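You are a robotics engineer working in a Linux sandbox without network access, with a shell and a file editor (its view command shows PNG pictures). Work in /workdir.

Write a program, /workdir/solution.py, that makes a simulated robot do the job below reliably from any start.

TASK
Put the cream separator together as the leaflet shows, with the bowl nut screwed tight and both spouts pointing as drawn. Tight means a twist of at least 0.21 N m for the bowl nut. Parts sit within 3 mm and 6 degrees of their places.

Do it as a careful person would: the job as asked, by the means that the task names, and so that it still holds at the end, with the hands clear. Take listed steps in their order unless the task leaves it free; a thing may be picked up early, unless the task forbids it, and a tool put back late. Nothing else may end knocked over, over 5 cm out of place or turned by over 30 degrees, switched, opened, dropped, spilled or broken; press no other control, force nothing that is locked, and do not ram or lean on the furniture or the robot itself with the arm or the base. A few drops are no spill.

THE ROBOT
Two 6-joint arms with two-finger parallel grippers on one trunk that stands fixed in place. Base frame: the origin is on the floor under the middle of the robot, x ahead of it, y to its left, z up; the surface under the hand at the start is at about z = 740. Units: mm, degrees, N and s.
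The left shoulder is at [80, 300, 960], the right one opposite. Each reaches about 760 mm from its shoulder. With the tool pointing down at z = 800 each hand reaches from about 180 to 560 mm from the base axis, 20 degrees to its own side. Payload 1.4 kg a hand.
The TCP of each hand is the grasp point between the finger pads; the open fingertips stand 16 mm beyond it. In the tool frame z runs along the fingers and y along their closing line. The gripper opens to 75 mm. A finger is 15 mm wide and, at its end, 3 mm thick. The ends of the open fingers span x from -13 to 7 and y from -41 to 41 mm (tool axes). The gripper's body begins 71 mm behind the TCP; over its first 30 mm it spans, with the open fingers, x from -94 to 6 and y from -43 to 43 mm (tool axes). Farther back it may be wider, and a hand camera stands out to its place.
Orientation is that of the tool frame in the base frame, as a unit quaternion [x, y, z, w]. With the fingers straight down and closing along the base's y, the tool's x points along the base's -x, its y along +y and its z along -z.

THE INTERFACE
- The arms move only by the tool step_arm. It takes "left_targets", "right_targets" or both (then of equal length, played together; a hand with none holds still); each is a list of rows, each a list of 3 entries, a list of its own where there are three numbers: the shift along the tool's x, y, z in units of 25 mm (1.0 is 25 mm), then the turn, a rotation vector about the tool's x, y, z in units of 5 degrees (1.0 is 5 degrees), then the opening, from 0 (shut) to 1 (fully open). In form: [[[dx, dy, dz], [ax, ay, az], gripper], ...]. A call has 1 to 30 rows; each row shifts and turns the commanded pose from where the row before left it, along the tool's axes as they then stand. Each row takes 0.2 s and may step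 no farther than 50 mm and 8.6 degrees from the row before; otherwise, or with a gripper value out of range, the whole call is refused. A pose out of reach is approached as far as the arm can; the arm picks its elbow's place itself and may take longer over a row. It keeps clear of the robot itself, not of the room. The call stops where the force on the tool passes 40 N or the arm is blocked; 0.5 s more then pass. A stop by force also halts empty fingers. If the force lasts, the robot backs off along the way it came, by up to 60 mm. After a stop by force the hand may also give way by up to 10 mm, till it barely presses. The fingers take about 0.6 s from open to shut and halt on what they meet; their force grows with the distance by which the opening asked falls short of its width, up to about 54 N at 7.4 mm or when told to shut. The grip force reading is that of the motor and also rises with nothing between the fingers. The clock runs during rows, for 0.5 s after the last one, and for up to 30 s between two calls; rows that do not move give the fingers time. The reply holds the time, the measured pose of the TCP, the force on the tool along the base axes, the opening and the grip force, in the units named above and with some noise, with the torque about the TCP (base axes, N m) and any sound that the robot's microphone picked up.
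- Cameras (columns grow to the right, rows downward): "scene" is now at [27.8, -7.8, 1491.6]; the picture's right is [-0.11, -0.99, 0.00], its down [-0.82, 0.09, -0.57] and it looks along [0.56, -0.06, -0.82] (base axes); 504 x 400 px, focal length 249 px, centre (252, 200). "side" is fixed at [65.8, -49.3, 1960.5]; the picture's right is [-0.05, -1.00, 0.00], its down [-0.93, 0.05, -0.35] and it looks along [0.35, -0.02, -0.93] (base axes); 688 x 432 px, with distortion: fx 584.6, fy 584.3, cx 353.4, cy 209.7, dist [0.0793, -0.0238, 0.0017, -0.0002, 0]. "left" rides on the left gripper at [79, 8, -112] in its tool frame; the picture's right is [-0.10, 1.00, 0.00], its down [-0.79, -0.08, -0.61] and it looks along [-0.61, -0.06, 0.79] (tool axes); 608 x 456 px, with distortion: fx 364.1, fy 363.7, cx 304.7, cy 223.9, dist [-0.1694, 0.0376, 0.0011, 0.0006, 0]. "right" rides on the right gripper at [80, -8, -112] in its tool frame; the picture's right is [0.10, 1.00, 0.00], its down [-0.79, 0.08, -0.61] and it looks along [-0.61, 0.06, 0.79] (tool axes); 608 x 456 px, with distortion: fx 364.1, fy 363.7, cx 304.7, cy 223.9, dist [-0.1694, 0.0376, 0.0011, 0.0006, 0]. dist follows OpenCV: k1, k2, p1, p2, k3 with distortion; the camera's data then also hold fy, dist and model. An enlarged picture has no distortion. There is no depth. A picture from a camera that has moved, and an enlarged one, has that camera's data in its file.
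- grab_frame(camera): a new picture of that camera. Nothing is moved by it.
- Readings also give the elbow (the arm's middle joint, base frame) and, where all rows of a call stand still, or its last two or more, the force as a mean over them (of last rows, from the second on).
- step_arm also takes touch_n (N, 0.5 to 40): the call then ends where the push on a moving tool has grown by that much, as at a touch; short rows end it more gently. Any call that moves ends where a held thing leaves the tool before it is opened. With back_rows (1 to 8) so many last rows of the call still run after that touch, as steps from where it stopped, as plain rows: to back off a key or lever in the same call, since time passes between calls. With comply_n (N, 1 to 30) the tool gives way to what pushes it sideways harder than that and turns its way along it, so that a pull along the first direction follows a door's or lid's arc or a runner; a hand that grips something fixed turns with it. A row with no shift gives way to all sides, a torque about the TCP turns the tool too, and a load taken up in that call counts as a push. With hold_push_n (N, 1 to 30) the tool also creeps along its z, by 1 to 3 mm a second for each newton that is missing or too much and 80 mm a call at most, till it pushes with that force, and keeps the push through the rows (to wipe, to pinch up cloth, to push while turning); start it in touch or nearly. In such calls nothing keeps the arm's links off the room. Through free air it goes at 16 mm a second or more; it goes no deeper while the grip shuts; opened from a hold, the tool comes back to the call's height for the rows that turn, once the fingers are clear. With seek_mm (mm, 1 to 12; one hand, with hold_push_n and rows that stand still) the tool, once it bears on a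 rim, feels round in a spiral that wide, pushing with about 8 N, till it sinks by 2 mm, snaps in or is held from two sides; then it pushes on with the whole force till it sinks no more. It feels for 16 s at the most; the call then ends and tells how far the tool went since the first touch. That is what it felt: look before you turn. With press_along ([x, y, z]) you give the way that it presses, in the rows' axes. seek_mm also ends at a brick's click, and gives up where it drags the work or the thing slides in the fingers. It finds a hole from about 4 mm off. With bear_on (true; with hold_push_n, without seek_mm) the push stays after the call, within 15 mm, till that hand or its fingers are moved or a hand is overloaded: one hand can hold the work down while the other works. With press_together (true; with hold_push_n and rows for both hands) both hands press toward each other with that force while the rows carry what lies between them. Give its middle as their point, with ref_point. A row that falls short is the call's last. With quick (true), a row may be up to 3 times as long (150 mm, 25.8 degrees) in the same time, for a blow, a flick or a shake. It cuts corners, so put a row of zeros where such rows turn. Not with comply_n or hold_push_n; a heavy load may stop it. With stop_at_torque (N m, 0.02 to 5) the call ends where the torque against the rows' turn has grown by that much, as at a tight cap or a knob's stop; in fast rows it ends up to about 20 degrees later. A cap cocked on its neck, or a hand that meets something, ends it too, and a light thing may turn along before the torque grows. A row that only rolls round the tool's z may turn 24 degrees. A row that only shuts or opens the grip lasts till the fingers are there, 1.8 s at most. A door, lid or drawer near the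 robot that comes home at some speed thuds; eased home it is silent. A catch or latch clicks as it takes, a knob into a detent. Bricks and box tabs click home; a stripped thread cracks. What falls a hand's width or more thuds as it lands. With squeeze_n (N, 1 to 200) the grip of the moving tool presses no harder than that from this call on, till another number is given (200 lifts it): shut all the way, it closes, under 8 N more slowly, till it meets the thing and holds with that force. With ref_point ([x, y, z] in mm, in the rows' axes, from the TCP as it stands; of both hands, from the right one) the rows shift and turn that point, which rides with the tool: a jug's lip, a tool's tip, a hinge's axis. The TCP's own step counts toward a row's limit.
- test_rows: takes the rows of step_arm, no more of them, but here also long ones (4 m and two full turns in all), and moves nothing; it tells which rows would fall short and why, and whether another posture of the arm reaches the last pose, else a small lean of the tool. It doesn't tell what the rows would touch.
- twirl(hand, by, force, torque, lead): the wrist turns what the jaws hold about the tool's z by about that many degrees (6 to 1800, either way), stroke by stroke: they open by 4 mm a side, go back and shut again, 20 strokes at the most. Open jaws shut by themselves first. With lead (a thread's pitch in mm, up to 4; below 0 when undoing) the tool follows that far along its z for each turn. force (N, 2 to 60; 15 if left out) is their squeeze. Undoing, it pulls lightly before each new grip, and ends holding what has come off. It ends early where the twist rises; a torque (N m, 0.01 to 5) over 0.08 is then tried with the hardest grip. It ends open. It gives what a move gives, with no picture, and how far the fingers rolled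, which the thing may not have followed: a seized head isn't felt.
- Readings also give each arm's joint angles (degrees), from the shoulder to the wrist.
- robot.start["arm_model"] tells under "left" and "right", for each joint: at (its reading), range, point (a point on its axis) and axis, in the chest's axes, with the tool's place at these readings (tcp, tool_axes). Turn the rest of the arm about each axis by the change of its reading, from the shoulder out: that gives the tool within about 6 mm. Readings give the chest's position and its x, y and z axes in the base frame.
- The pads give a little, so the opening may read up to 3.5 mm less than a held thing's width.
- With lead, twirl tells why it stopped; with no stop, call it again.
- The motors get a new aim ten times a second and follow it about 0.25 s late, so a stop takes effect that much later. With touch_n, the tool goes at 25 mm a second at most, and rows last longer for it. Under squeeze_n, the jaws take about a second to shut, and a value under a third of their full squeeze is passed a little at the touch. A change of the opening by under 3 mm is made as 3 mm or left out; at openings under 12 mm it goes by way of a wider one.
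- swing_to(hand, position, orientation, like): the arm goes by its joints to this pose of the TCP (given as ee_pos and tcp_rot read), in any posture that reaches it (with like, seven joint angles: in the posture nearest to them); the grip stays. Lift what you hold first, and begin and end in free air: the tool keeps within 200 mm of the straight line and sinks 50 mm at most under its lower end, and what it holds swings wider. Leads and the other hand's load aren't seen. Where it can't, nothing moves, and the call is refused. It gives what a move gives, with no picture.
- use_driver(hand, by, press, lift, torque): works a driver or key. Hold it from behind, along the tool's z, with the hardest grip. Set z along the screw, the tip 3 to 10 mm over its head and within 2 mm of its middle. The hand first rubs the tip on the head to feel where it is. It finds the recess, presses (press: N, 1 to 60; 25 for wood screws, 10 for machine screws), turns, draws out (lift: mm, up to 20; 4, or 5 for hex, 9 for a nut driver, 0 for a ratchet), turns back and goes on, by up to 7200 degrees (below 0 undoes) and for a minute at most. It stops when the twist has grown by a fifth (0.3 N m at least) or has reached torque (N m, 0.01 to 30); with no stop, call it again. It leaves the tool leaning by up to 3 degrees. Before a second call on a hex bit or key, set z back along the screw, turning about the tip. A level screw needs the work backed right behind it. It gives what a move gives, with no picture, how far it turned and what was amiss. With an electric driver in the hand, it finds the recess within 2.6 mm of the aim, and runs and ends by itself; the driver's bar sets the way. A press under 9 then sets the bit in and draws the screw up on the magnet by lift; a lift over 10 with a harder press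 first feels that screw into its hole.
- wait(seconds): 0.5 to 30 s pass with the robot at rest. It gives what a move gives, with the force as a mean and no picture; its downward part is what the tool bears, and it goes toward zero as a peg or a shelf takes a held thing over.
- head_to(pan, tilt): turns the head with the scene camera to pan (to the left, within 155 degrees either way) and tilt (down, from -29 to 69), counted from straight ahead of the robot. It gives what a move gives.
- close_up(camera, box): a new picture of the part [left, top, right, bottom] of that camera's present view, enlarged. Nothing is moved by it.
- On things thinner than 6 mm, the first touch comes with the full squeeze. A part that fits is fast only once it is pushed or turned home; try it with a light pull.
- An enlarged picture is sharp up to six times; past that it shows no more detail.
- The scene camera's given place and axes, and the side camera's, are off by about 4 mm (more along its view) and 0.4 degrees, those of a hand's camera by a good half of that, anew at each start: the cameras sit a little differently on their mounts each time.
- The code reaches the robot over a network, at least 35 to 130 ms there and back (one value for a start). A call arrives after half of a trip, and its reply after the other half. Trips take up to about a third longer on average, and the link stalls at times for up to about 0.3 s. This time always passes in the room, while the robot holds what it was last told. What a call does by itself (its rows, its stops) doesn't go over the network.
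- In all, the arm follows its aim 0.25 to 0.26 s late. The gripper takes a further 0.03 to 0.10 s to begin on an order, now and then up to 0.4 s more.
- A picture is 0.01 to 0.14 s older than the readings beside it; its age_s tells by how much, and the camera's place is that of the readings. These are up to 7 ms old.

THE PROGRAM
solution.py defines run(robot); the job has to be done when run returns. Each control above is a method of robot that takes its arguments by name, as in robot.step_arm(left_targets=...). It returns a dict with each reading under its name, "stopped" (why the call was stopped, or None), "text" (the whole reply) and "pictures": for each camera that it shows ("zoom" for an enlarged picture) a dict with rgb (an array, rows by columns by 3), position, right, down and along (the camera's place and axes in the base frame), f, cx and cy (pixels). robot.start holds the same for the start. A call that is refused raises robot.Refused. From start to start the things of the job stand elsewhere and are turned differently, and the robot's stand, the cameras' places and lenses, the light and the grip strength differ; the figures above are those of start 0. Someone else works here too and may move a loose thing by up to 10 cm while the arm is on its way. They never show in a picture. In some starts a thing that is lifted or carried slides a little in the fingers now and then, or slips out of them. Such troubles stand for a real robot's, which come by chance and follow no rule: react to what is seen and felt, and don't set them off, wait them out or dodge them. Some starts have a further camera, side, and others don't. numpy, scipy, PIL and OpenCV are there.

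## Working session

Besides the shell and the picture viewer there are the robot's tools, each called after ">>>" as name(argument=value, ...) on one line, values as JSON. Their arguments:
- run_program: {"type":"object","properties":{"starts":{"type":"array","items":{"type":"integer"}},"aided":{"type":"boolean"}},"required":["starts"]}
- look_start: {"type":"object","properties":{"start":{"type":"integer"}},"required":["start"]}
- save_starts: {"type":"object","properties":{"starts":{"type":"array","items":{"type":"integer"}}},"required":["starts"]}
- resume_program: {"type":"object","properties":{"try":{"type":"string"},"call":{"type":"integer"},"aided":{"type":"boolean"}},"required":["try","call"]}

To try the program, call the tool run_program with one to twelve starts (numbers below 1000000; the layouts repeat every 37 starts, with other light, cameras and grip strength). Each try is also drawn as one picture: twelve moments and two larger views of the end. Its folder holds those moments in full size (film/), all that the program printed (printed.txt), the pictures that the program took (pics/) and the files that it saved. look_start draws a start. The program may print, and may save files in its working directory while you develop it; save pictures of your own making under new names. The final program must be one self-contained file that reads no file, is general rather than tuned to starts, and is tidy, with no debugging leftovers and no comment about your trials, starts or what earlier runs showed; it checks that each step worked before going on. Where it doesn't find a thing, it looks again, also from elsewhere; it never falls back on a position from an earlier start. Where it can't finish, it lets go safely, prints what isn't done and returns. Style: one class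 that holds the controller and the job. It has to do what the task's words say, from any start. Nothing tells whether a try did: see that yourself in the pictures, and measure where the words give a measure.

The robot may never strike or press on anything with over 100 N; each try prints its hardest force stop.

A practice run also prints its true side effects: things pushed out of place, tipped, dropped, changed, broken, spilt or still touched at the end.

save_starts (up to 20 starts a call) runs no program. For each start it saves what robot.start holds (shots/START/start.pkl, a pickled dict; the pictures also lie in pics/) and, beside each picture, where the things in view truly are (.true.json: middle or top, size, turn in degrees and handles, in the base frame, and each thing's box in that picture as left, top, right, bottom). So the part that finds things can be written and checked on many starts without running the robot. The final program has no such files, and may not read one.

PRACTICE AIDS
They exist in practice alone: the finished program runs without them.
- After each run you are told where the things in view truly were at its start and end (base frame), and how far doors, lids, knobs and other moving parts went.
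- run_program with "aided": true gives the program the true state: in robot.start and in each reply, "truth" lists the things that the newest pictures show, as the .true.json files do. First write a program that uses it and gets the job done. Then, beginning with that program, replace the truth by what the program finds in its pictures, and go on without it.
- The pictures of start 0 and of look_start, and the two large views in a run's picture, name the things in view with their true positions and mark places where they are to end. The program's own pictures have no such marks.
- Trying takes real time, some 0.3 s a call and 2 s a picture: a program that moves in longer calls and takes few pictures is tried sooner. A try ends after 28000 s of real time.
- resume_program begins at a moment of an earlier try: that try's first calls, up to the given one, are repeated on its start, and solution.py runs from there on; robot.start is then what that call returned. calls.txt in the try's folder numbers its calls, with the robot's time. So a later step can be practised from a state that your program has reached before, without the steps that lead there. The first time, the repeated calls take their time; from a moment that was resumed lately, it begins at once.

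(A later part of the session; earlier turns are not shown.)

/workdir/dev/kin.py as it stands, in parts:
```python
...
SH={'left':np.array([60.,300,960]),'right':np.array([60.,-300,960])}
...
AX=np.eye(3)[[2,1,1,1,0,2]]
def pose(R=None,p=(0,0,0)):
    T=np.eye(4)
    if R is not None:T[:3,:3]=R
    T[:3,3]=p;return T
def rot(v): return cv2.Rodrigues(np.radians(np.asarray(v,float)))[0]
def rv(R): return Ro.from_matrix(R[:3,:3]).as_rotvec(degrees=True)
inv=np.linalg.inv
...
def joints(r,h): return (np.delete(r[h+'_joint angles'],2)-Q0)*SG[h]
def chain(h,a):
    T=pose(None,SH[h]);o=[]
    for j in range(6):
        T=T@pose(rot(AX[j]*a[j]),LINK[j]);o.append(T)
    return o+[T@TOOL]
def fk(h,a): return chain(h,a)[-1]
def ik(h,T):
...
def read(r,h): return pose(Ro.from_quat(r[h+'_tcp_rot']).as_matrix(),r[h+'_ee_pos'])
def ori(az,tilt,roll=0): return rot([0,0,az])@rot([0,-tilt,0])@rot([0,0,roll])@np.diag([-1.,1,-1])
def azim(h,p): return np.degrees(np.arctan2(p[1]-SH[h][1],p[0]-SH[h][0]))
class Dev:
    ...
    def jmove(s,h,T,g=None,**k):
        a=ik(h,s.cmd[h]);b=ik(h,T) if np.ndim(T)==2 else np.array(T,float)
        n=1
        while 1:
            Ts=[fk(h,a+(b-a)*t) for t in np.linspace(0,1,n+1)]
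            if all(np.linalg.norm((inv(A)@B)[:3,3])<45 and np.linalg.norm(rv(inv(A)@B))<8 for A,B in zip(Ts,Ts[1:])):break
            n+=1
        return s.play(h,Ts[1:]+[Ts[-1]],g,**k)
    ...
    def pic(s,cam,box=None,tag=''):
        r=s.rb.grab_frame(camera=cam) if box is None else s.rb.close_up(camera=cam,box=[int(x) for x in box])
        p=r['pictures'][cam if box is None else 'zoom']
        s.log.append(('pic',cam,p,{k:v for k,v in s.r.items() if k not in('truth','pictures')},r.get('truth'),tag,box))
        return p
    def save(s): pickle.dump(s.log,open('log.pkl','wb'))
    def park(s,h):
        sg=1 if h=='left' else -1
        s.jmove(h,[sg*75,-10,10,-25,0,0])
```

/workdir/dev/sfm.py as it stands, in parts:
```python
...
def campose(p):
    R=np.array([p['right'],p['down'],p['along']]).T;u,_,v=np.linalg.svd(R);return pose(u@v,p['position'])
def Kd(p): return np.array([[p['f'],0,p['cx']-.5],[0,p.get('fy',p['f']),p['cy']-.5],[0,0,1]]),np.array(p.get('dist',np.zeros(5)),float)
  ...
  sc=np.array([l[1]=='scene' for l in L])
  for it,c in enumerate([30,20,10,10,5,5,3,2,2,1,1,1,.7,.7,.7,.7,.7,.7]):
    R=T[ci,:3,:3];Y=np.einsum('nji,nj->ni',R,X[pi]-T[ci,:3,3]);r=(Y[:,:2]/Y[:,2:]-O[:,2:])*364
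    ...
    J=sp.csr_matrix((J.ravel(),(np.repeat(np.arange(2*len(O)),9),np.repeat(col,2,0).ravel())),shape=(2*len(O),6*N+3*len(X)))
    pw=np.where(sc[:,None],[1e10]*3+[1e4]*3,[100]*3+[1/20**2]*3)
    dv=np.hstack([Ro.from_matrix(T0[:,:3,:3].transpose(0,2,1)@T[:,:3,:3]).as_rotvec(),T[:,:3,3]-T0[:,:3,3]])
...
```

```bash
cd /workdir/dev && cat > fitk.py <<'E'
from kin import *
from scipy.optimize import least_squares
def se(v): return pose(rot(v[:3]),v[3:])
def grav(h,a):
    C=chain(h,a);ms=[(1,[0,0,130],1.4),(2,[120,0,55],1.0),(3,[0,0,-50],.45),(4,[0,0,-10],.4),(5,[-10,0,-80],.8)]
    t=np.zeros(6)
    for k,p,m in ms:
        P=C[k]@np.r_[p,1]
        for j in range(k+1): t[j]+=np.cross((P-C[j][:,3])[:3]/1000,[0,0,-9.81*m])@(C[j][:3,:3]@AX[j])
    return t
for run in ['005_start0','005_start2','005_start3']:
    D=pickle.load(open(f'sfm_{run}.pkl','rb'))
    X=D['X'];ok=(abs(X[:,2]-740)<25)&(X[:,0]<800)
    A=np.c_[X[ok,:2]-[450,0],np.ones(ok.sum())];s=least_squares(lambda c:A@c-X[ok,2],[0,0,740],loss='cauchy',f_scale=1).x;print(run,'table',np.degrees(s[:2]),s[2])
    for h in SH:
        I=[i for i,c in enumerate(D['cam']) if c==h and D['n'][i]>60]
        A=np.array([ik(h,read(D['r'][i],h)) for i in I]);G=np.array([grav(h,a) for a in A])
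        DA=np.sign([joints(D['r'][i],h)-joints(D['r'][i-1],h) for i in I])
        M=np.mean([inv(read(D['r'][i],h))@D['T0'][i] for i in I],0)
        E=np.array([np.r_[rv(D['T'][i]@inv(D['T0'][i])),(D['T'][i]@inv(M))[:3,3]-D['r'][i][h+'_ee_pos']] for i in I])
        print(h,len(I),'err mean',E.mean(0),'sd',E.std(0))
        for mode in range(3):
            def res(x,raw=False):
                o=[]
                for i,a,g,da in zip(I,A,G,DA):
                    T=D['T'][i].copy();T[:3,3]=(T[:3,3]-[400,0,1000])*(1+x[18]/100);T=se(x[12:18])@T;T[:3,3]+=[400,0,1000]
                    P=fk(h,a+x[:6]+(mode>0)*x[19:25]*g+(mode>1)*x[25:31]*da)@M@se(x[6:12])
                    d=np.r_[rv(inv(T)@P),P[:3,3]-T[:3,3]]
                    if raw:o.append(d)
                    else:
                        C=inv(D['info'][i]);k=np.r_[[57.3]*3,1,1,1];C=C*np.outer(k,k)+np.diag([.05]*3+[.2]*3)**2
                        o.append(np.linalg.solve(np.linalg.cholesky(C),d))
                return np.array(o) if raw else np.r_[np.ravel(o),x/np.r_[[5]*6,[.3]*3,[2]*3,[1]*3,[20]*3,3,[1]*6,[.5]*6]]
            x=least_squares(res,np.zeros(31),loss='soft_l1',max_nfev=12).x
            print('  ',mode,'res',1.48*np.median(abs(res(x,True)),0),'off',x[:6],'mount',x[6:12],'w',x[12:19],*(['\n        flex',x[19:25],'lash',x[25:]] if mode else []))
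E
OMP_NUM_THREADS=1 python3 fitk.py
```

```text
005_start0 table [ 0.03 -0.34] 743.7438946629001
left 28 err mean [ 0.63  2.53 -0.03  0.44  4.34 -8.2 ] sd [1.19 0.42 0.15 2.74 6.08 2.59]
   0 res [0.07 0.12 0.12 0.72 0.7  0.69] off [ 1.21  0.91  0.21  2.67 -0.38  0.06] mount [ 0.01 -0.01 -0.02 -0.33 -0.57 -4.88] w [ 0.19  0.97  1.14 -7.07  2.6  -1.53  1.93]
   1 res [0.14 0.2  0.29 1.76 2.6  1.42] off [ 1.13  0.51  0.13  1.48 -0.52  0.27] mount [ 0.09  0.22 -0.16  0.02  0.3   0.04] w [-0.35  0.17  1.45 -0.62  0.11 -0.28  1.54] 
        flex [ 0.   -0.01  0.1   0.4   0.02  0.02] lash [0. 0. 0. 0. 0. 0.]
   2 res [0.26 0.28 0.28 3.93 3.52 2.4 ] off [ 0.51  0.24  0.06  0.5  -0.04  0.13] mount [ 0.2   0.09 -0.27  0.07  0.13  0.04] w [-0.25 -0.36  0.86 -0.24 -0.02 -0.11  0.3 ] 
        flex [ 0.   -0.01  0.2   0.19  0.02  0.  ] lash [-0.14 -0.08 -0.06  0.14  0.2  -0.09]
right 38 err mean [-2.82 -3.68  4.76  0.38  9.35  8.06] sd [1.63 1.24 0.47 3.12 3.57 3.18]
   0 res [0.13 0.2  0.14 1.03 1.06 0.86] off [ 1.99 -0.24  0.13 -4.38 -0.04  5.05] mount [ 0.26  0.19 -0.45 -1.75 -1.18 -3.74] w [ 0.72 -0.14  1.95  3.2   2.15  1.09  1.07]
   1 res [0.21 0.26 0.12 1.68 1.17 0.7 ] off [ 1.9  -2.04 -0.14 -4.04 -0.15  5.06] mount [ 0.14  0.27 -0.56 -1.92 -1.15 -1.13] w [0.54 0.05 1.98 1.05 0.27 0.85 0.72] 
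        flex [-0.    0.14  0.14  0.11  1.3   0.1 ] lash [0. 0. 0. 0. 0. 0.]
   2 res [0.37 0.32 0.52 3.92 1.55 1.85] off [ 1.78 -0.84 -0.02 -1.4  -0.24  3.09] mount [-0.3   0.93 -1.97 -0.41 -0.39 -0.33] w [ 0.38  1.22  1.31  0.43 -0.14  0.28 -0.25] 
        flex [ 0.    0.09 -0.07 -0.43  0.15  0.02] lash [-0.09  0.06 -0.04 -0.15 -0.25  0.01]
005_start2 table [ 0.07 -0.41] 748.3830561925187
left 36 err mean [ 0.17  4.2  -1.52  0.82  1.58 -7.23] sd [2.23 0.53 0.24 3.07 9.59 3.51]
   0 res [0.14 0.18 0.13 0.48 1.04 0.8 ] off [ 1.    0.67 -0.09  4.84 -1.39 -1.07] mount [ 0.38  0.06  0.07 -0.27  0.49 -0.68] w [  0.11   1.     1.11 -12.65   0.49  -1.93   1.4 ]
   1 res [0.55 0.44 0.62 3.64 2.66 1.69] off [ 0.87  0.48  0.15  2.01 -0.94 -0.22] mount [ 1.05  0.1  -0.38  0.28  0.32  0.06] w [-0.37 -0.65  2.24 -0.57 -0.01 -0.38  0.94] 
        flex [-0.   -0.08  0.1   0.58 -0.14 -0.  ] lash [0. 0. 0. 0. 0. 0.]
   2 res [0.28 0.32 0.49 3.32 2.09 1.75] off [ 1.07  0.46  0.1   1.75 -0.97 -0.31] mount [ 1.21 -0.11 -0.22  0.21  0.36  0.01] w [-0.29 -0.47  2.1  -0.59 -0.01 -0.36  1.04] 
        flex [-0.   -0.04  0.11  0.65  0.01 -0.01] lash [-0.09 -0.18 -0.16  0.14  0.33 -0.12]
right 40 err mean [-1.75 -0.51  2.23 -3.37  1.57  2.14] sd [0.49 0.8  0.32 2.24 2.21 1.38]
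   0 res [0.13 0.16 0.12 0.43 0.91 0.49] off [ 0.1   0.82  0.21 -0.17 -0.46  3.15] mount [ 0.2   0.19  0.07  0.54 -0.77 -2.41] w [ 0.07  1.55  0.55  0.1  -0.82 -8.02  1.06]
   1 res [0.07 0.14 0.08 0.55 0.96 0.47] off [ 0.09 -0.07 -0.61  0.7  -0.51  2.61] mount [ 0.2   0.56 -0.4  -0.41 -0.2  -1.73] w [ 0.04  1.52  0.59 -1.72 -1.64 -2.68  0.74] 
        flex [0.   0.05 0.05 0.26 0.65 0.4 ] lash [0. 0. 0. 0. 0. 0.]
   2 res [0.14 0.09 0.12 0.83 0.59 0.74] off [ 0.19 -0.26 -0.11  0.82 -0.48  2.36] mount [ 0.22  0.66 -0.57 -0.66  0.05 -0.41] w [ 0.11  1.32  0.56 -0.18 -0.29 -0.29  1.  ] 
        flex [-0.    0.06 -0.13  0.59  0.38 -0.03] lash [-0.15  0.01  0.1  -0.06 -0.05 -0.04]
005_start3 table [-0.18  0.28] 742.8689638869445
left 28 err mean [-1.54 -3.17  1.1  -4.19 -1.4  10.16] sd [0.92 0.63 0.33 2.14 5.05 2.82]
   0 res [0.17 0.1  0.11 2.54 1.32 1.86] off [-0.74 -1.14  0.94 -3.31 -0.42  1.46] mount [-0.07  0.13  0.01 -0.68 -1.22 -4.03] w [-0.4   0.27 -0.84  3.65 -2.92  1.11 -1.28]
   1 res [0.26 0.16 0.07 2.19 1.71 1.63] off [-0.75 -1.69  1.19 -2.82 -0.55  1.06] mount [-0.    0.46 -0.16 -0.23 -1.15 -3.85] w [-0.29  0.4  -0.79  3.92 -3.17  1.11 -0.73] 
        flex [-0.    0.05 -0.09  0.27  2.1   0.35] lash [0. 0. 0. 0. 0. 0.]
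   2 res [0.31 0.26 0.24 6.15 2.   1.61] off [-0.7  -2.69 -0.08 -1.37 -0.17  0.86] mount [-0.1   0.1  -0.38 -0.27 -0.91 -1.27] w [ 0.11  1.05 -0.98  1.19 -0.76  0.4  -1.59] 
        flex [-0.    0.21 -0.05 -0.31  0.7   0.03] lash [-0.08 -0.12  0.1  -0.04 -0.21 -0.11]
right 36 err mean [ 3.34  1.16 -1.44  2.85  2.36 -7.15] sd [0.86 1.04 0.48 1.26 2.44 1.45]
   0 res [0.14 0.2  0.14 0.47 0.71 0.58] off [-1.22  1.08 -0.07  1.15  2.87 -2.15] mount [ 0.13  0.11 -0.01 -1.04 -1.8   2.43] w [-0.14  1.08 -0.38 -2.68  0.13 -4.18  0.49]
   1 res [0.29 0.17 0.17 0.85 1.14 0.54] off [-1.22  0.59 -0.01  0.74  2.17 -1.42] mount [ 0.42 -0.15  1.09  0.19  0.27  0.39] w [-0.26  0.56 -0.69 -0.44 -0.06 -0.17  0.89] 
        flex [-0.    0.02 -0.01  0.1   0.04 -0.01] lash [0. 0. 0. 0. 0. 0.]
   2 res [0.26 0.12 0.32 1.01 1.04 0.91] off [-1.17  0.51 -0.02  0.67  2.13 -1.44] mount [ 0.29 -0.13  1.19  0.17  0.29  0.39] w [-0.27  0.53 -0.63 -0.4  -0.05 -0.14  0.96] 
        flex [-0.    0.05 -0.05  0.36 -0.04 -0.03] lash [-0.12 -0.04  0.11  0.04 -0.06 -0.05]
```

```bash
cd /workdir/dev && python3 - <<'E'
s=open('fitk.py').read()
s=s.replace("x=least_squares(res,np.zeros(31),loss='soft_l1',max_nfev=12).x","""x=np.zeros(31) if mode==0 else x
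            for it in range(6 if mode==0 else 3):
                r=res(x);J=np.array([(res(x+1e-3*e)-r)/1e-3 for e in np.eye(31)]).T
                dx=0*x
                for k in range(10):
                    w=1/(1+((r+J@dx)/2)**2) if k else np.ones(len(r));w[-31:]=1
                    dx=-np.linalg.solve(J.T@(J*w[:,None]),J.T@(w*r))
                x=x+dx""")
open('fitk.py','w').write(s)
s=open('sfm.py').read()
s=s.replace("[30,20,10,10,5,5,3,2,2,1,1,1,.7,.7,.7,.7,.7,.7]","[100,50,30,20,20,10,10,10,5,5,5,5,3,3,3,2,2,2,2,2,1,1,1,1,1,1,1,1,1,1,1,1,1,.7,.7,.7,.7,.7,.7]").replace("it<10","it<20").replace("[1e10]*3+[1e4]*3,[100]*3+[1/20**2]*3","[100]*3+[1/20**2]*3,[10]*3+[1/50**2]*3")
open('sfm.py','w').write(s)
E
export OMP_NUM_THREADS=1; (python3 sfm.py 005_start0 & python3 sfm.py 005_start2; wait; python3 sfm.py 005_start3) >/dev/null;  python3 fitk.py
```

```text
005_start0 table [4.09 1.28] 740.8815853652918
left 28 err mean [  1.07   2.2   -0.37 -17.59 -11.65  15.97] sd [ 1.19  0.42  0.15  9.31 14.79  2.96]
   0 res [0.08 0.12 0.11 0.58 0.67 0.61] off [ 0.12  0.9   0.06  2.83 -0.37  0.07] mount [ 0.01 -0.03 -0.01 -0.36  0.02 -4.62] w [ -0.23   1.29   0.39  10.69  -5.95 -30.32  10.46]
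   1 res [0.08 0.1  0.09 0.53 0.71 0.5 ] off [ 0.09  0.54  0.05  2.79 -0.46  0.07] mount [-0.04  0.01  0.03 -0.44 -0.87 -3.42] w [ -0.26   1.36   0.35   9.93  -6.06 -31.22  10.35] 
        flex [0.   0.02 0.02 0.24 0.71 1.25] lash [0. 0. 0. 0. 0. 0.]
   2 res [0.05 0.1  0.05 0.35 0.37 0.49] off [-0.23  0.51  0.01  2.64 -0.43  0.14] mount [-0.04 -0.    0.03 -0.62 -0.89 -3.76] w [ -0.23   1.44   0.13   8.33  -7.53 -32.38  10.35] 
        flex [0.   0.03 0.06 0.23 0.64 0.81] lash [-0.12 -0.03  0.02  0.01 -0.05 -0.03]
right 39 err mean [ -2.36  -4.1    4.36 -16.27  32.16  29.43] sd [1.64 1.3  0.48 6.93 5.2  3.78]
   0 res [0.12 0.2  0.12 0.51 0.79 0.39] off [-0.    0.37 -0.57 -4.34 -0.08  5.51] mount [ 0.31 -0.13 -0.07 -0.77  0.21 -5.39] w [  0.24   0.2    0.24  40.65  -9.09 -26.99  10.53]
   1 res [0.08 0.23 0.1  0.43 0.81 0.3 ] off [ 0.02 -0.45 -0.04 -4.44 -0.16  5.51] mount [ 0.23 -0.17 -0.12 -0.5  -1.12 -3.84] w [  0.16   0.21   0.26  39.09  -9.66 -28.88  10.4 ] 
        flex [ 0.    0.05 -0.02  0.31  0.77  1.26] lash [0. 0. 0. 0. 0. 0.]
   2 res [0.07 0.07 0.05 0.19 0.39 0.38] off [ 0.16 -0.22 -0.91 -4.35 -0.13  5.51] mount [ 0.22 -0.19 -0.12 -0.66 -0.37 -3.13] w [  0.19   0.25   0.36  40.01  -8.55 -28.85  10.41] 
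        flex [0.   0.04 0.12 0.12 0.89 0.37] lash [-0.15 -0.    0.   -0.01 -0.05 -0.02]
005_start2 table [ 2.47 -0.82] 751.077013564523
left 36 err mean [  0.42   3.83  -1.1  -11.12  -7.4    5.34] sd [ 2.24  0.54  0.24  6.31 14.29  2.86]
   0 res [0.17 0.18 0.13 0.48 0.82 0.8 ] off [ 0.61  0.7  -0.02  4.75 -1.41 -1.09] mount [ 0.39  0.08  0.08 -0.31  0.4  -0.27] w [ -0.15   1.39   0.3   -1.64  -3.71 -17.67   5.85]
   1 res [0.09 0.18 0.11 0.54 1.15 0.67] off [ 0.88  0.17  1.2   4.6  -1.45 -1.08] mount [ 0.34  0.14  0.15 -0.58 -1.74  1.55] w [ -0.13   1.48   0.55  -1.63  -1.85 -19.62   5.72] 
        flex [ 0.    0.03 -0.18  0.63  1.01  0.31] lash [0. 0. 0. 0. 0. 0.]
   2 res [0.1  0.09 0.08 0.67 0.87 0.85] off [ 0.91  0.35  0.77  4.56 -1.4  -1.08] mount [ 0.3   0.12  0.12 -0.46 -0.73  0.53] w [ -0.07   1.55   0.67  -0.84  -1.03 -19.55   5.68] 
        flex [ 0.    0.03 -0.11  0.51  0.69 -0.46] lash [-0.14 -0.05 -0.    0.02 -0.09 -0.03]
right 40 err mean [ -1.49  -0.92   2.64 -10.53  14.85  13.02] sd [0.49 0.79 0.32 4.05 6.11 1.86]
   0 res [0.13 0.17 0.11 0.42 0.94 0.57] off [-0.12  0.85  0.19 -0.16 -0.47  3.16] mount [ 0.21  0.18  0.09  0.57 -0.95 -2.37] w [ -0.2    1.97  -0.08  14.02  -4.08 -23.27   5.51]
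   1 res [0.07 0.14 0.06 0.35 0.81 0.42] off [ 0.04  0.1   0.28 -0.17 -0.55  3.15] mount [ 0.16  0.18  0.09  0.67 -1.83 -0.73] w [ -0.24   1.93   0.06  12.41  -3.44 -23.73   5.48] 
        flex [0.   0.04 0.02 0.34 0.8  1.72] lash [0. 0. 0. 0. 0. 0.]
   2 res [0.06 0.06 0.04 0.25 0.29 0.43] off [ 0.11  0.16  0.09 -0.11 -0.54  3.2 ] mount [ 0.16  0.19  0.09  0.71 -1.25 -0.53] w [ -0.26   1.96   0.12  12.72  -3.31 -23.51   5.43] 
        flex [ 0.    0.04  0.04  0.26  0.93 -0.2 ] lash [-0.15 -0.03  0.01 -0.01 -0.03 -0.06]
005_start3 table [-0.15  0.15] 763.9869370821156
left 28 err mean [ -1.85  -3.38   0.71 -13.96 -13.63  21.18] sd [0.92 0.63 0.33 5.07 3.19 3.33]
   0 res [0.12 0.1  0.13 0.45 0.83 0.76] off [-0.43  0.55 -0.01 -4.1  -0.24  1.67] mount [ 0.06  0.01  0.01 -0.35  1.01 -6.15] w [ -0.03   0.61   0.08  26.04  -7.13 -20.41   5.88]
   1 res [0.14 0.1  0.06 0.45 0.8  0.73] off [-0.21  0.2  -0.06 -4.   -0.33  1.65] mount [-0.03  0.06  0.07 -0.6  -0.1  -4.97] w [ -0.04   0.7    0.28  26.44  -5.61 -21.23   5.76] 
        flex [0.   0.02 0.02 0.25 1.02 1.25] lash [0. 0. 0. 0. 0. 0.]
   2 res [0.1  0.07 0.06 0.35 0.57 0.6 ] off [-0.19  0.17 -0.14 -4.   -0.24  1.71] mount [-0.04  0.03  0.03 -0.4   0.64 -5.56] w [  0.     0.75   0.41  26.77  -4.62 -20.91   5.72] 
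        flex [ 0.    0.03  0.05  0.14  0.76 -0.11] lash [-0.1  -0.03 -0.03  0.   -0.08 -0.04]
right 37 err mean [ 3.01  0.98 -1.84 -7.81 14.32  6.65] sd [0.88 1.06 0.48 4.46 7.05 1.91]
   0 res [0.14 0.19 0.14 0.47 0.7  0.54] off [-0.87  1.13 -0.14  1.17  2.89 -2.03] mount [ 0.13  0.02  0.08 -1.02 -2.09  2.6 ] w [  0.18   1.29   0.37   8.89   3.21 -19.79   5.62]
   1 res [0.08 0.17 0.07 0.44 0.74 0.54] off [-0.95  0.55 -0.11  1.3   2.82 -2.  ] mount [ 0.1   0.03  0.08 -0.69 -1.84  3.55] w [  0.14   1.39   0.33   8.19   2.74 -19.74   5.59] 
        flex [0.   0.04 0.03 0.14 0.82 0.86] lash [0. 0. 0. 0. 0. 0.]
   2 res [0.07 0.05 0.04 0.17 0.26 0.41] off [-1.14  0.54 -0.19  1.38  2.78 -2.  ] mount [ 0.1   0.06  0.1  -0.67 -1.65  3.44] w [  0.13   1.4    0.11   9.53   1.14 -19.5    5.6 ] 
        flex [0.   0.04 0.03 0.1  0.65 0.15] lash [-0.13 -0.04 -0.01 -0.03 -0.06 -0.02]
```

```bash
cd /workdir/dev && cat > t.py <<'E'
from sfm import *
s=pickle.load(open('../shots/0/start.pkl','rb'))['pictures']
def tri(o):
    A=np.zeros((3,3));b=np.zeros(3)
    for p,uv in o:
        T=campose(p);d=T[:3,:3]@np.r_[cv2.undistortPoints(np.array([[uv]],float),*Kd(p))[0,0],1];d/=np.linalg.norm(d);M=np.eye(3)-np.outer(d,d);A+=M;b+=M@T[:3,3]
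    return np.linalg.solve(A,b)
for a,b in [((381,225),(272,201)),((203,205),(160,207)),((403,184),(281.5,187)),((538,280),(383,225))]: print(tri([(s['side'],a),(s['scene'],b)]))
for h in SH:
    M=[]
    for i in range(37):
        s=pickle.load(open(f'../shots/{i}/start.pkl','rb'));m=inv(read(s,h))@campose(s['pictures'][h]);M.append(np.r_[rv(m),m[:3,3],s['pictures'][h]['cx'],s['pictures'][h]['dist'][0]])
    print(h,np.mean(M,0),np.std(M,0))
E
python3 t.py
```

```text
[ 448.42 -120.82  858.31]
[563.04 270.78 717.42]
[ 582.6  -185.19  746.06]
[ 316.23 -405.09  888.  ]
left [ -28.43  -31.35   91.72   79.15    7.35 -111.49  304.7    -0.17] [0.08 0.07 0.07 0.17 0.15 0.16 0.   0.  ]
right [ -30.57  -27.7    81.08   79.5    -7.71 -112.14  304.7    -0.17] [0.06 0.07 0.08 0.22 0.16 0.2  0.   0.  ]
```

```bash
cd /workdir/dev && cat >> kin.py <<'E'
def campose(p):
    R=np.array([p['right'],p['down'],p['along']]).T;u,_,v=np.linalg.svd(R);return pose(u@v,p['position'])
def Kd(p): return np.array([[p['f'],0,p['cx']-.5],[0,p.get('fy',p['f']),p['cy']-.5],[0,0,1]]),np.array(p.get('dist',np.zeros(5)),float)
MOUNT={'left':pose(rot([-28.43,-31.35,91.72]),[79.15,7.35,-111.49]),'right':pose(rot([-30.57,-27.7,81.08]),[79.5,-7.71,-112.14])}
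E
cat > e2.py <<'E'
OFF={'left':np.array([.1,.9,.06,2.83,-.37,.07]),'right':np.array([0,.37,-.57,-4.34,-.08,5.5])}
def run(robot):
    d=Dev(robot);rng=np.random.default_rng(1)
    O={'bottom':(608,-280,780,55),'ring':(480,-379,750,48),'cone':(558,-528,759,36),'disc':(301,-315,765,36),'disc2':(383,-318,765,36),'neck':(377,-482,770,36),'hood':(604,-399,769,48),'milk':(565,58,769,100),'cream':(348,353,757,100),'chamber':(393,67,761,70),'float':(293,-104,753,38),'nut':(582,-185,746,26),'plug':(338,-440,810,70),'tank':(545,262,780,115),'base':(440,-120,800,125),'spindle':(440,-120,860,40),'rack':(338,-440,760,170)}
    def zoom(cam,C,n,X,rad):
        p=robot.start['pictures'][cam];Y=inv(C)@np.r_[X,1]
        if Y[2]<60 or np.hypot(*Y[:2])/Y[2]>1.2:return
        u,v=cv2.projectPoints(Y[None,:3],np.zeros(3),np.zeros(3),*Kd(p))[0][0,0];H,W=p['rgb'].shape[:2]
        s=rad*p['f']/Y[2]
        if cam!='scene' and not(s*.8<u<W-s*.8 and s*.8<v and (v+s*.7<190 or (abs(u-304)+s*.7<85 and v+s*.7<345) or (abs(u-304)-s*.7>150 and v+s*.7<260))):return
        s=max(s,H/12)
        d.pic(cam,[max(0,u-s*W/H),max(0,v-s),min(W,u+s*W/H),min(H,v+s)],n)
    def true(h): return fk(h,joints(d.r,h)+OFF[h])
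    try:
        for h in SH: d.park(h)
        S=campose(d.pic('scene'))
        for n,o in O.items(): zoom('scene',S,n,o[:3],o[3])
        for h in SH:
            sg=1 if h=='left' else -1
            P=[]
            while len(P)<22:
                p=np.array([rng.uniform(250,600),sg*rng.uniform(0,520),rng.uniform(860,960)])
                T=pose(ori(azim(h,p)+rng.uniform(-70,70),rng.uniform(0,35),rng.uniform(-40,40)),p)
                a=ik(h,T)
                if a is None or a[3]>-5 or a[2]<-60 or abs(a[5])>100 or a[2]>70: continue
                c=(T@MOUNT[h])[:3,3]
                if any(np.hypot(*(q[:2]-o[:2]))<o[2]+70 and q[2]<o[3]+55 for q in (p,c) for o in np.array([(440,-120,70,880),(338,-440,10,870),(545,262,90,830)])):continue
                P.append(T)
            P.sort(key=lambda T:-sg*ik(h,T)[0])
            for T in P:
                a=ik(h,T);up=a+[0,-8,-5,-20,0,0]
                d.jmove(h,up);d.jmove(h,a);d.pic(h)
                for n,o in O.items():
                    if np.linalg.norm(true(h)[:3,3]-o[:3])<330: zoom(h,true(h)@MOUNT[h],n,o[:3],o[3])
                d.jmove(h,up)
            d.park(h)
        G=np.array([400,-40,1010.])
        for (az,ti,ro,g) in [(20,45,0,1),(0,75,0,.6),(30,80,85,1),(30,80,-85,.3),(70,85,0,1),(60,30,0,0),(0,20,60,.6)]:
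            d.jmove('right',pose(ori(az,ti,ro),G),g);d.r=robot.wait(seconds=1)
            for k,(p,az2,t2) in enumerate([((420,170,1020),-90,45),((300,170,1090),-70,30)]):
                d.jmove('left',pose(ori(az2,t2),p));d.pic('left',None,'grip');d.pic('left',[130,0,480,262],'grip')
            zoom('scene',S,'grip',(true('right')@[0,0,-60,1])[:3],130);zoom('scene',S,'grip',(true('right')@[0,0,-30,1])[:3],70)
            d.pic('right',None,'own');d.pic('right',[180,130,430,317],'own')
    finally: d.save()
E
cat kin.py e2.py > ../solution.py
```

```text
(no output)
```

>>> run_program(starts=[0])

```text
start 0: the program ran to its end; ended at 339 s after 330 calls; force stops 0; side effects: none; picture: runs/006_start0/film.png
truly, at the start (base frame, mm): bowl bottom middle [608.0, -280.0, 780.0], turned 97.0 degrees; rubber ring middle [480.0, -379.0, 751.0], turned -68.0 degrees; distributor cone middle [558.0, -528.0, 759.0], turned 40.0 degrees; cone disc middle [301.0, -315.0, 768.0], turned -92.0 degrees; cone disc middle [298.0, -397.0, 768.0], turned -92.0 degrees; cone disc middle [295.0, -479.0, 768.0], turned -92.0 degrees; cone disc middle [292.0, -561.0, 768.0], turned -92.0 degrees; cone disc middle [383.0, -318.0, 768.0], turned -92.0 degrees; cone disc middle [380.0, -400.0, 768.0], turned -92.0 degrees; cone disc middle [374.0, -564.0, 768.0], turned -92.0 degrees; necked disc middle [377.0, -482.0, 773.0], turned -92.0 degrees; bowl hood middle [604.0, -399.0, 769.0], turned -117.0 degrees; milk spout middle [571.0, 56.0, 769.0], turned -14.0 degrees; cream spout middle [348.0, 353.0, 757.0], turned -100.0 degrees; float chamber middle [393.0, 67.0, 761.0], turned -179.0 degrees; float middle [293.0, -104.0, 753.0], turned -144.0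 degrees
truly, at the end (base frame, mm): bowl bottom middle [608.0, -280.0, 780.0], turned 97.0 degrees; rubber ring middle [480.0, -379.0, 751.0], turned -68.0 degrees; distributor cone middle [558.0, -528.0, 759.0], turned 40.0 degrees; cone disc middle [301.0, -315.0, 768.0], turned -92.0 degrees; cone disc middle [298.0, -397.0, 768.0], turned -92.0 degrees; cone disc middle [295.0, -479.0, 768.0], turned -92.0 degrees; cone disc middle [292.0, -561.0, 768.0], turned -92.0 degrees; cone disc middle [383.0, -318.0, 768.0], turned -92.0 degrees; cone disc middle [380.0, -400.0, 768.0], turned -92.0 degrees; cone disc middle [374.0, -564.0, 768.0], turned -92.0 degrees; necked disc middle [377.0, -482.0, 773.0], turned -92.0 degrees; bowl hood middle [604.0, -399.0, 769.0], turned -117.0 degrees; milk spout middle [571.0, 56.0, 769.0], turned -14.0 degrees; cream spout middle [348.0, 353.0, 757.0], turned -100.0 degrees; float chamber middle [393.0, 67.0, 761.0], turned -179.0 degrees; float middle [293.0, -104.0, 753.0], turned -144.0 degrees
```

```bash
cd /workdir/dev && cat > util.py <<'E'
import cv2,numpy as np
def mont(ims,cols,out='../v/a.png',size=(480,360),labels=None):
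    o=[]
    for k,i in enumerate(ims):
        s=min(size[0]/i.shape[1],size[1]/i.shape[0]);i=cv2.resize(np.ascontiguousarray(i),None,fx=s,fy=s,interpolation=cv2.INTER_AREA if s<1 else cv2.INTER_CUBIC)[:size[1],:size[0]]
        c=np.zeros((size[1],size[0],3),np.uint8);c[:i.shape[0],:i.shape[1]]=i
        if labels is not None: cv2.putText(c,str(labels[k]),(3,14),0,0.5,(255,0,255),1)
        o.append(c)
    while len(o)%cols:o.append(o[0]*0)
    cv2.imwrite(out,np.vstack([np.hstack(o[j:j+cols]) for j in range(0,len(o),cols)])[:,:,::-1])
E
cat > t.py <<'E'
from kin import *
from util import *
L=[l for l in pickle.load(open('../runs/006_start0/log.pkl','rb')) if l[0]=='pic']
from collections import Counter
print(Counter(l[5] for l in L))
I=[]
for n in ['bottom','ring','cone','disc','neck','hood','milk','cream','chamber','float','nut','plug','tank','spindle']:
    I+=[i for i,l in enumerate(L) if l[5]==n and l[1]!='scene'][:2]
mont([L[i][2]['rgb'][::-1,::-1] for i in I],5,size=(400,300),labels=I)
I=[i for i,l in enumerate(L) if l[5] in('grip','own') and l[6]]
mont([L[i][2]['rgb'] for i in I[:25]],5,'../v/b.png',size=(400,300),labels=I)
E
python3 t.py
```

```text
Counter({'': 45, 'grip': 42, 'own': 14, 'float': 9, 'nut': 9, 'bottom': 8, 'ring': 6, 'disc2': 6, 'cone': 5, 'chamber': 5, 'spindle': 5, 'neck': 2, 'hood': 2, 'milk': 2, 'disc': 1, 'cream': 1, 'plug': 1, 'tank': 1, 'base': 1, 'rack': 1})
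```

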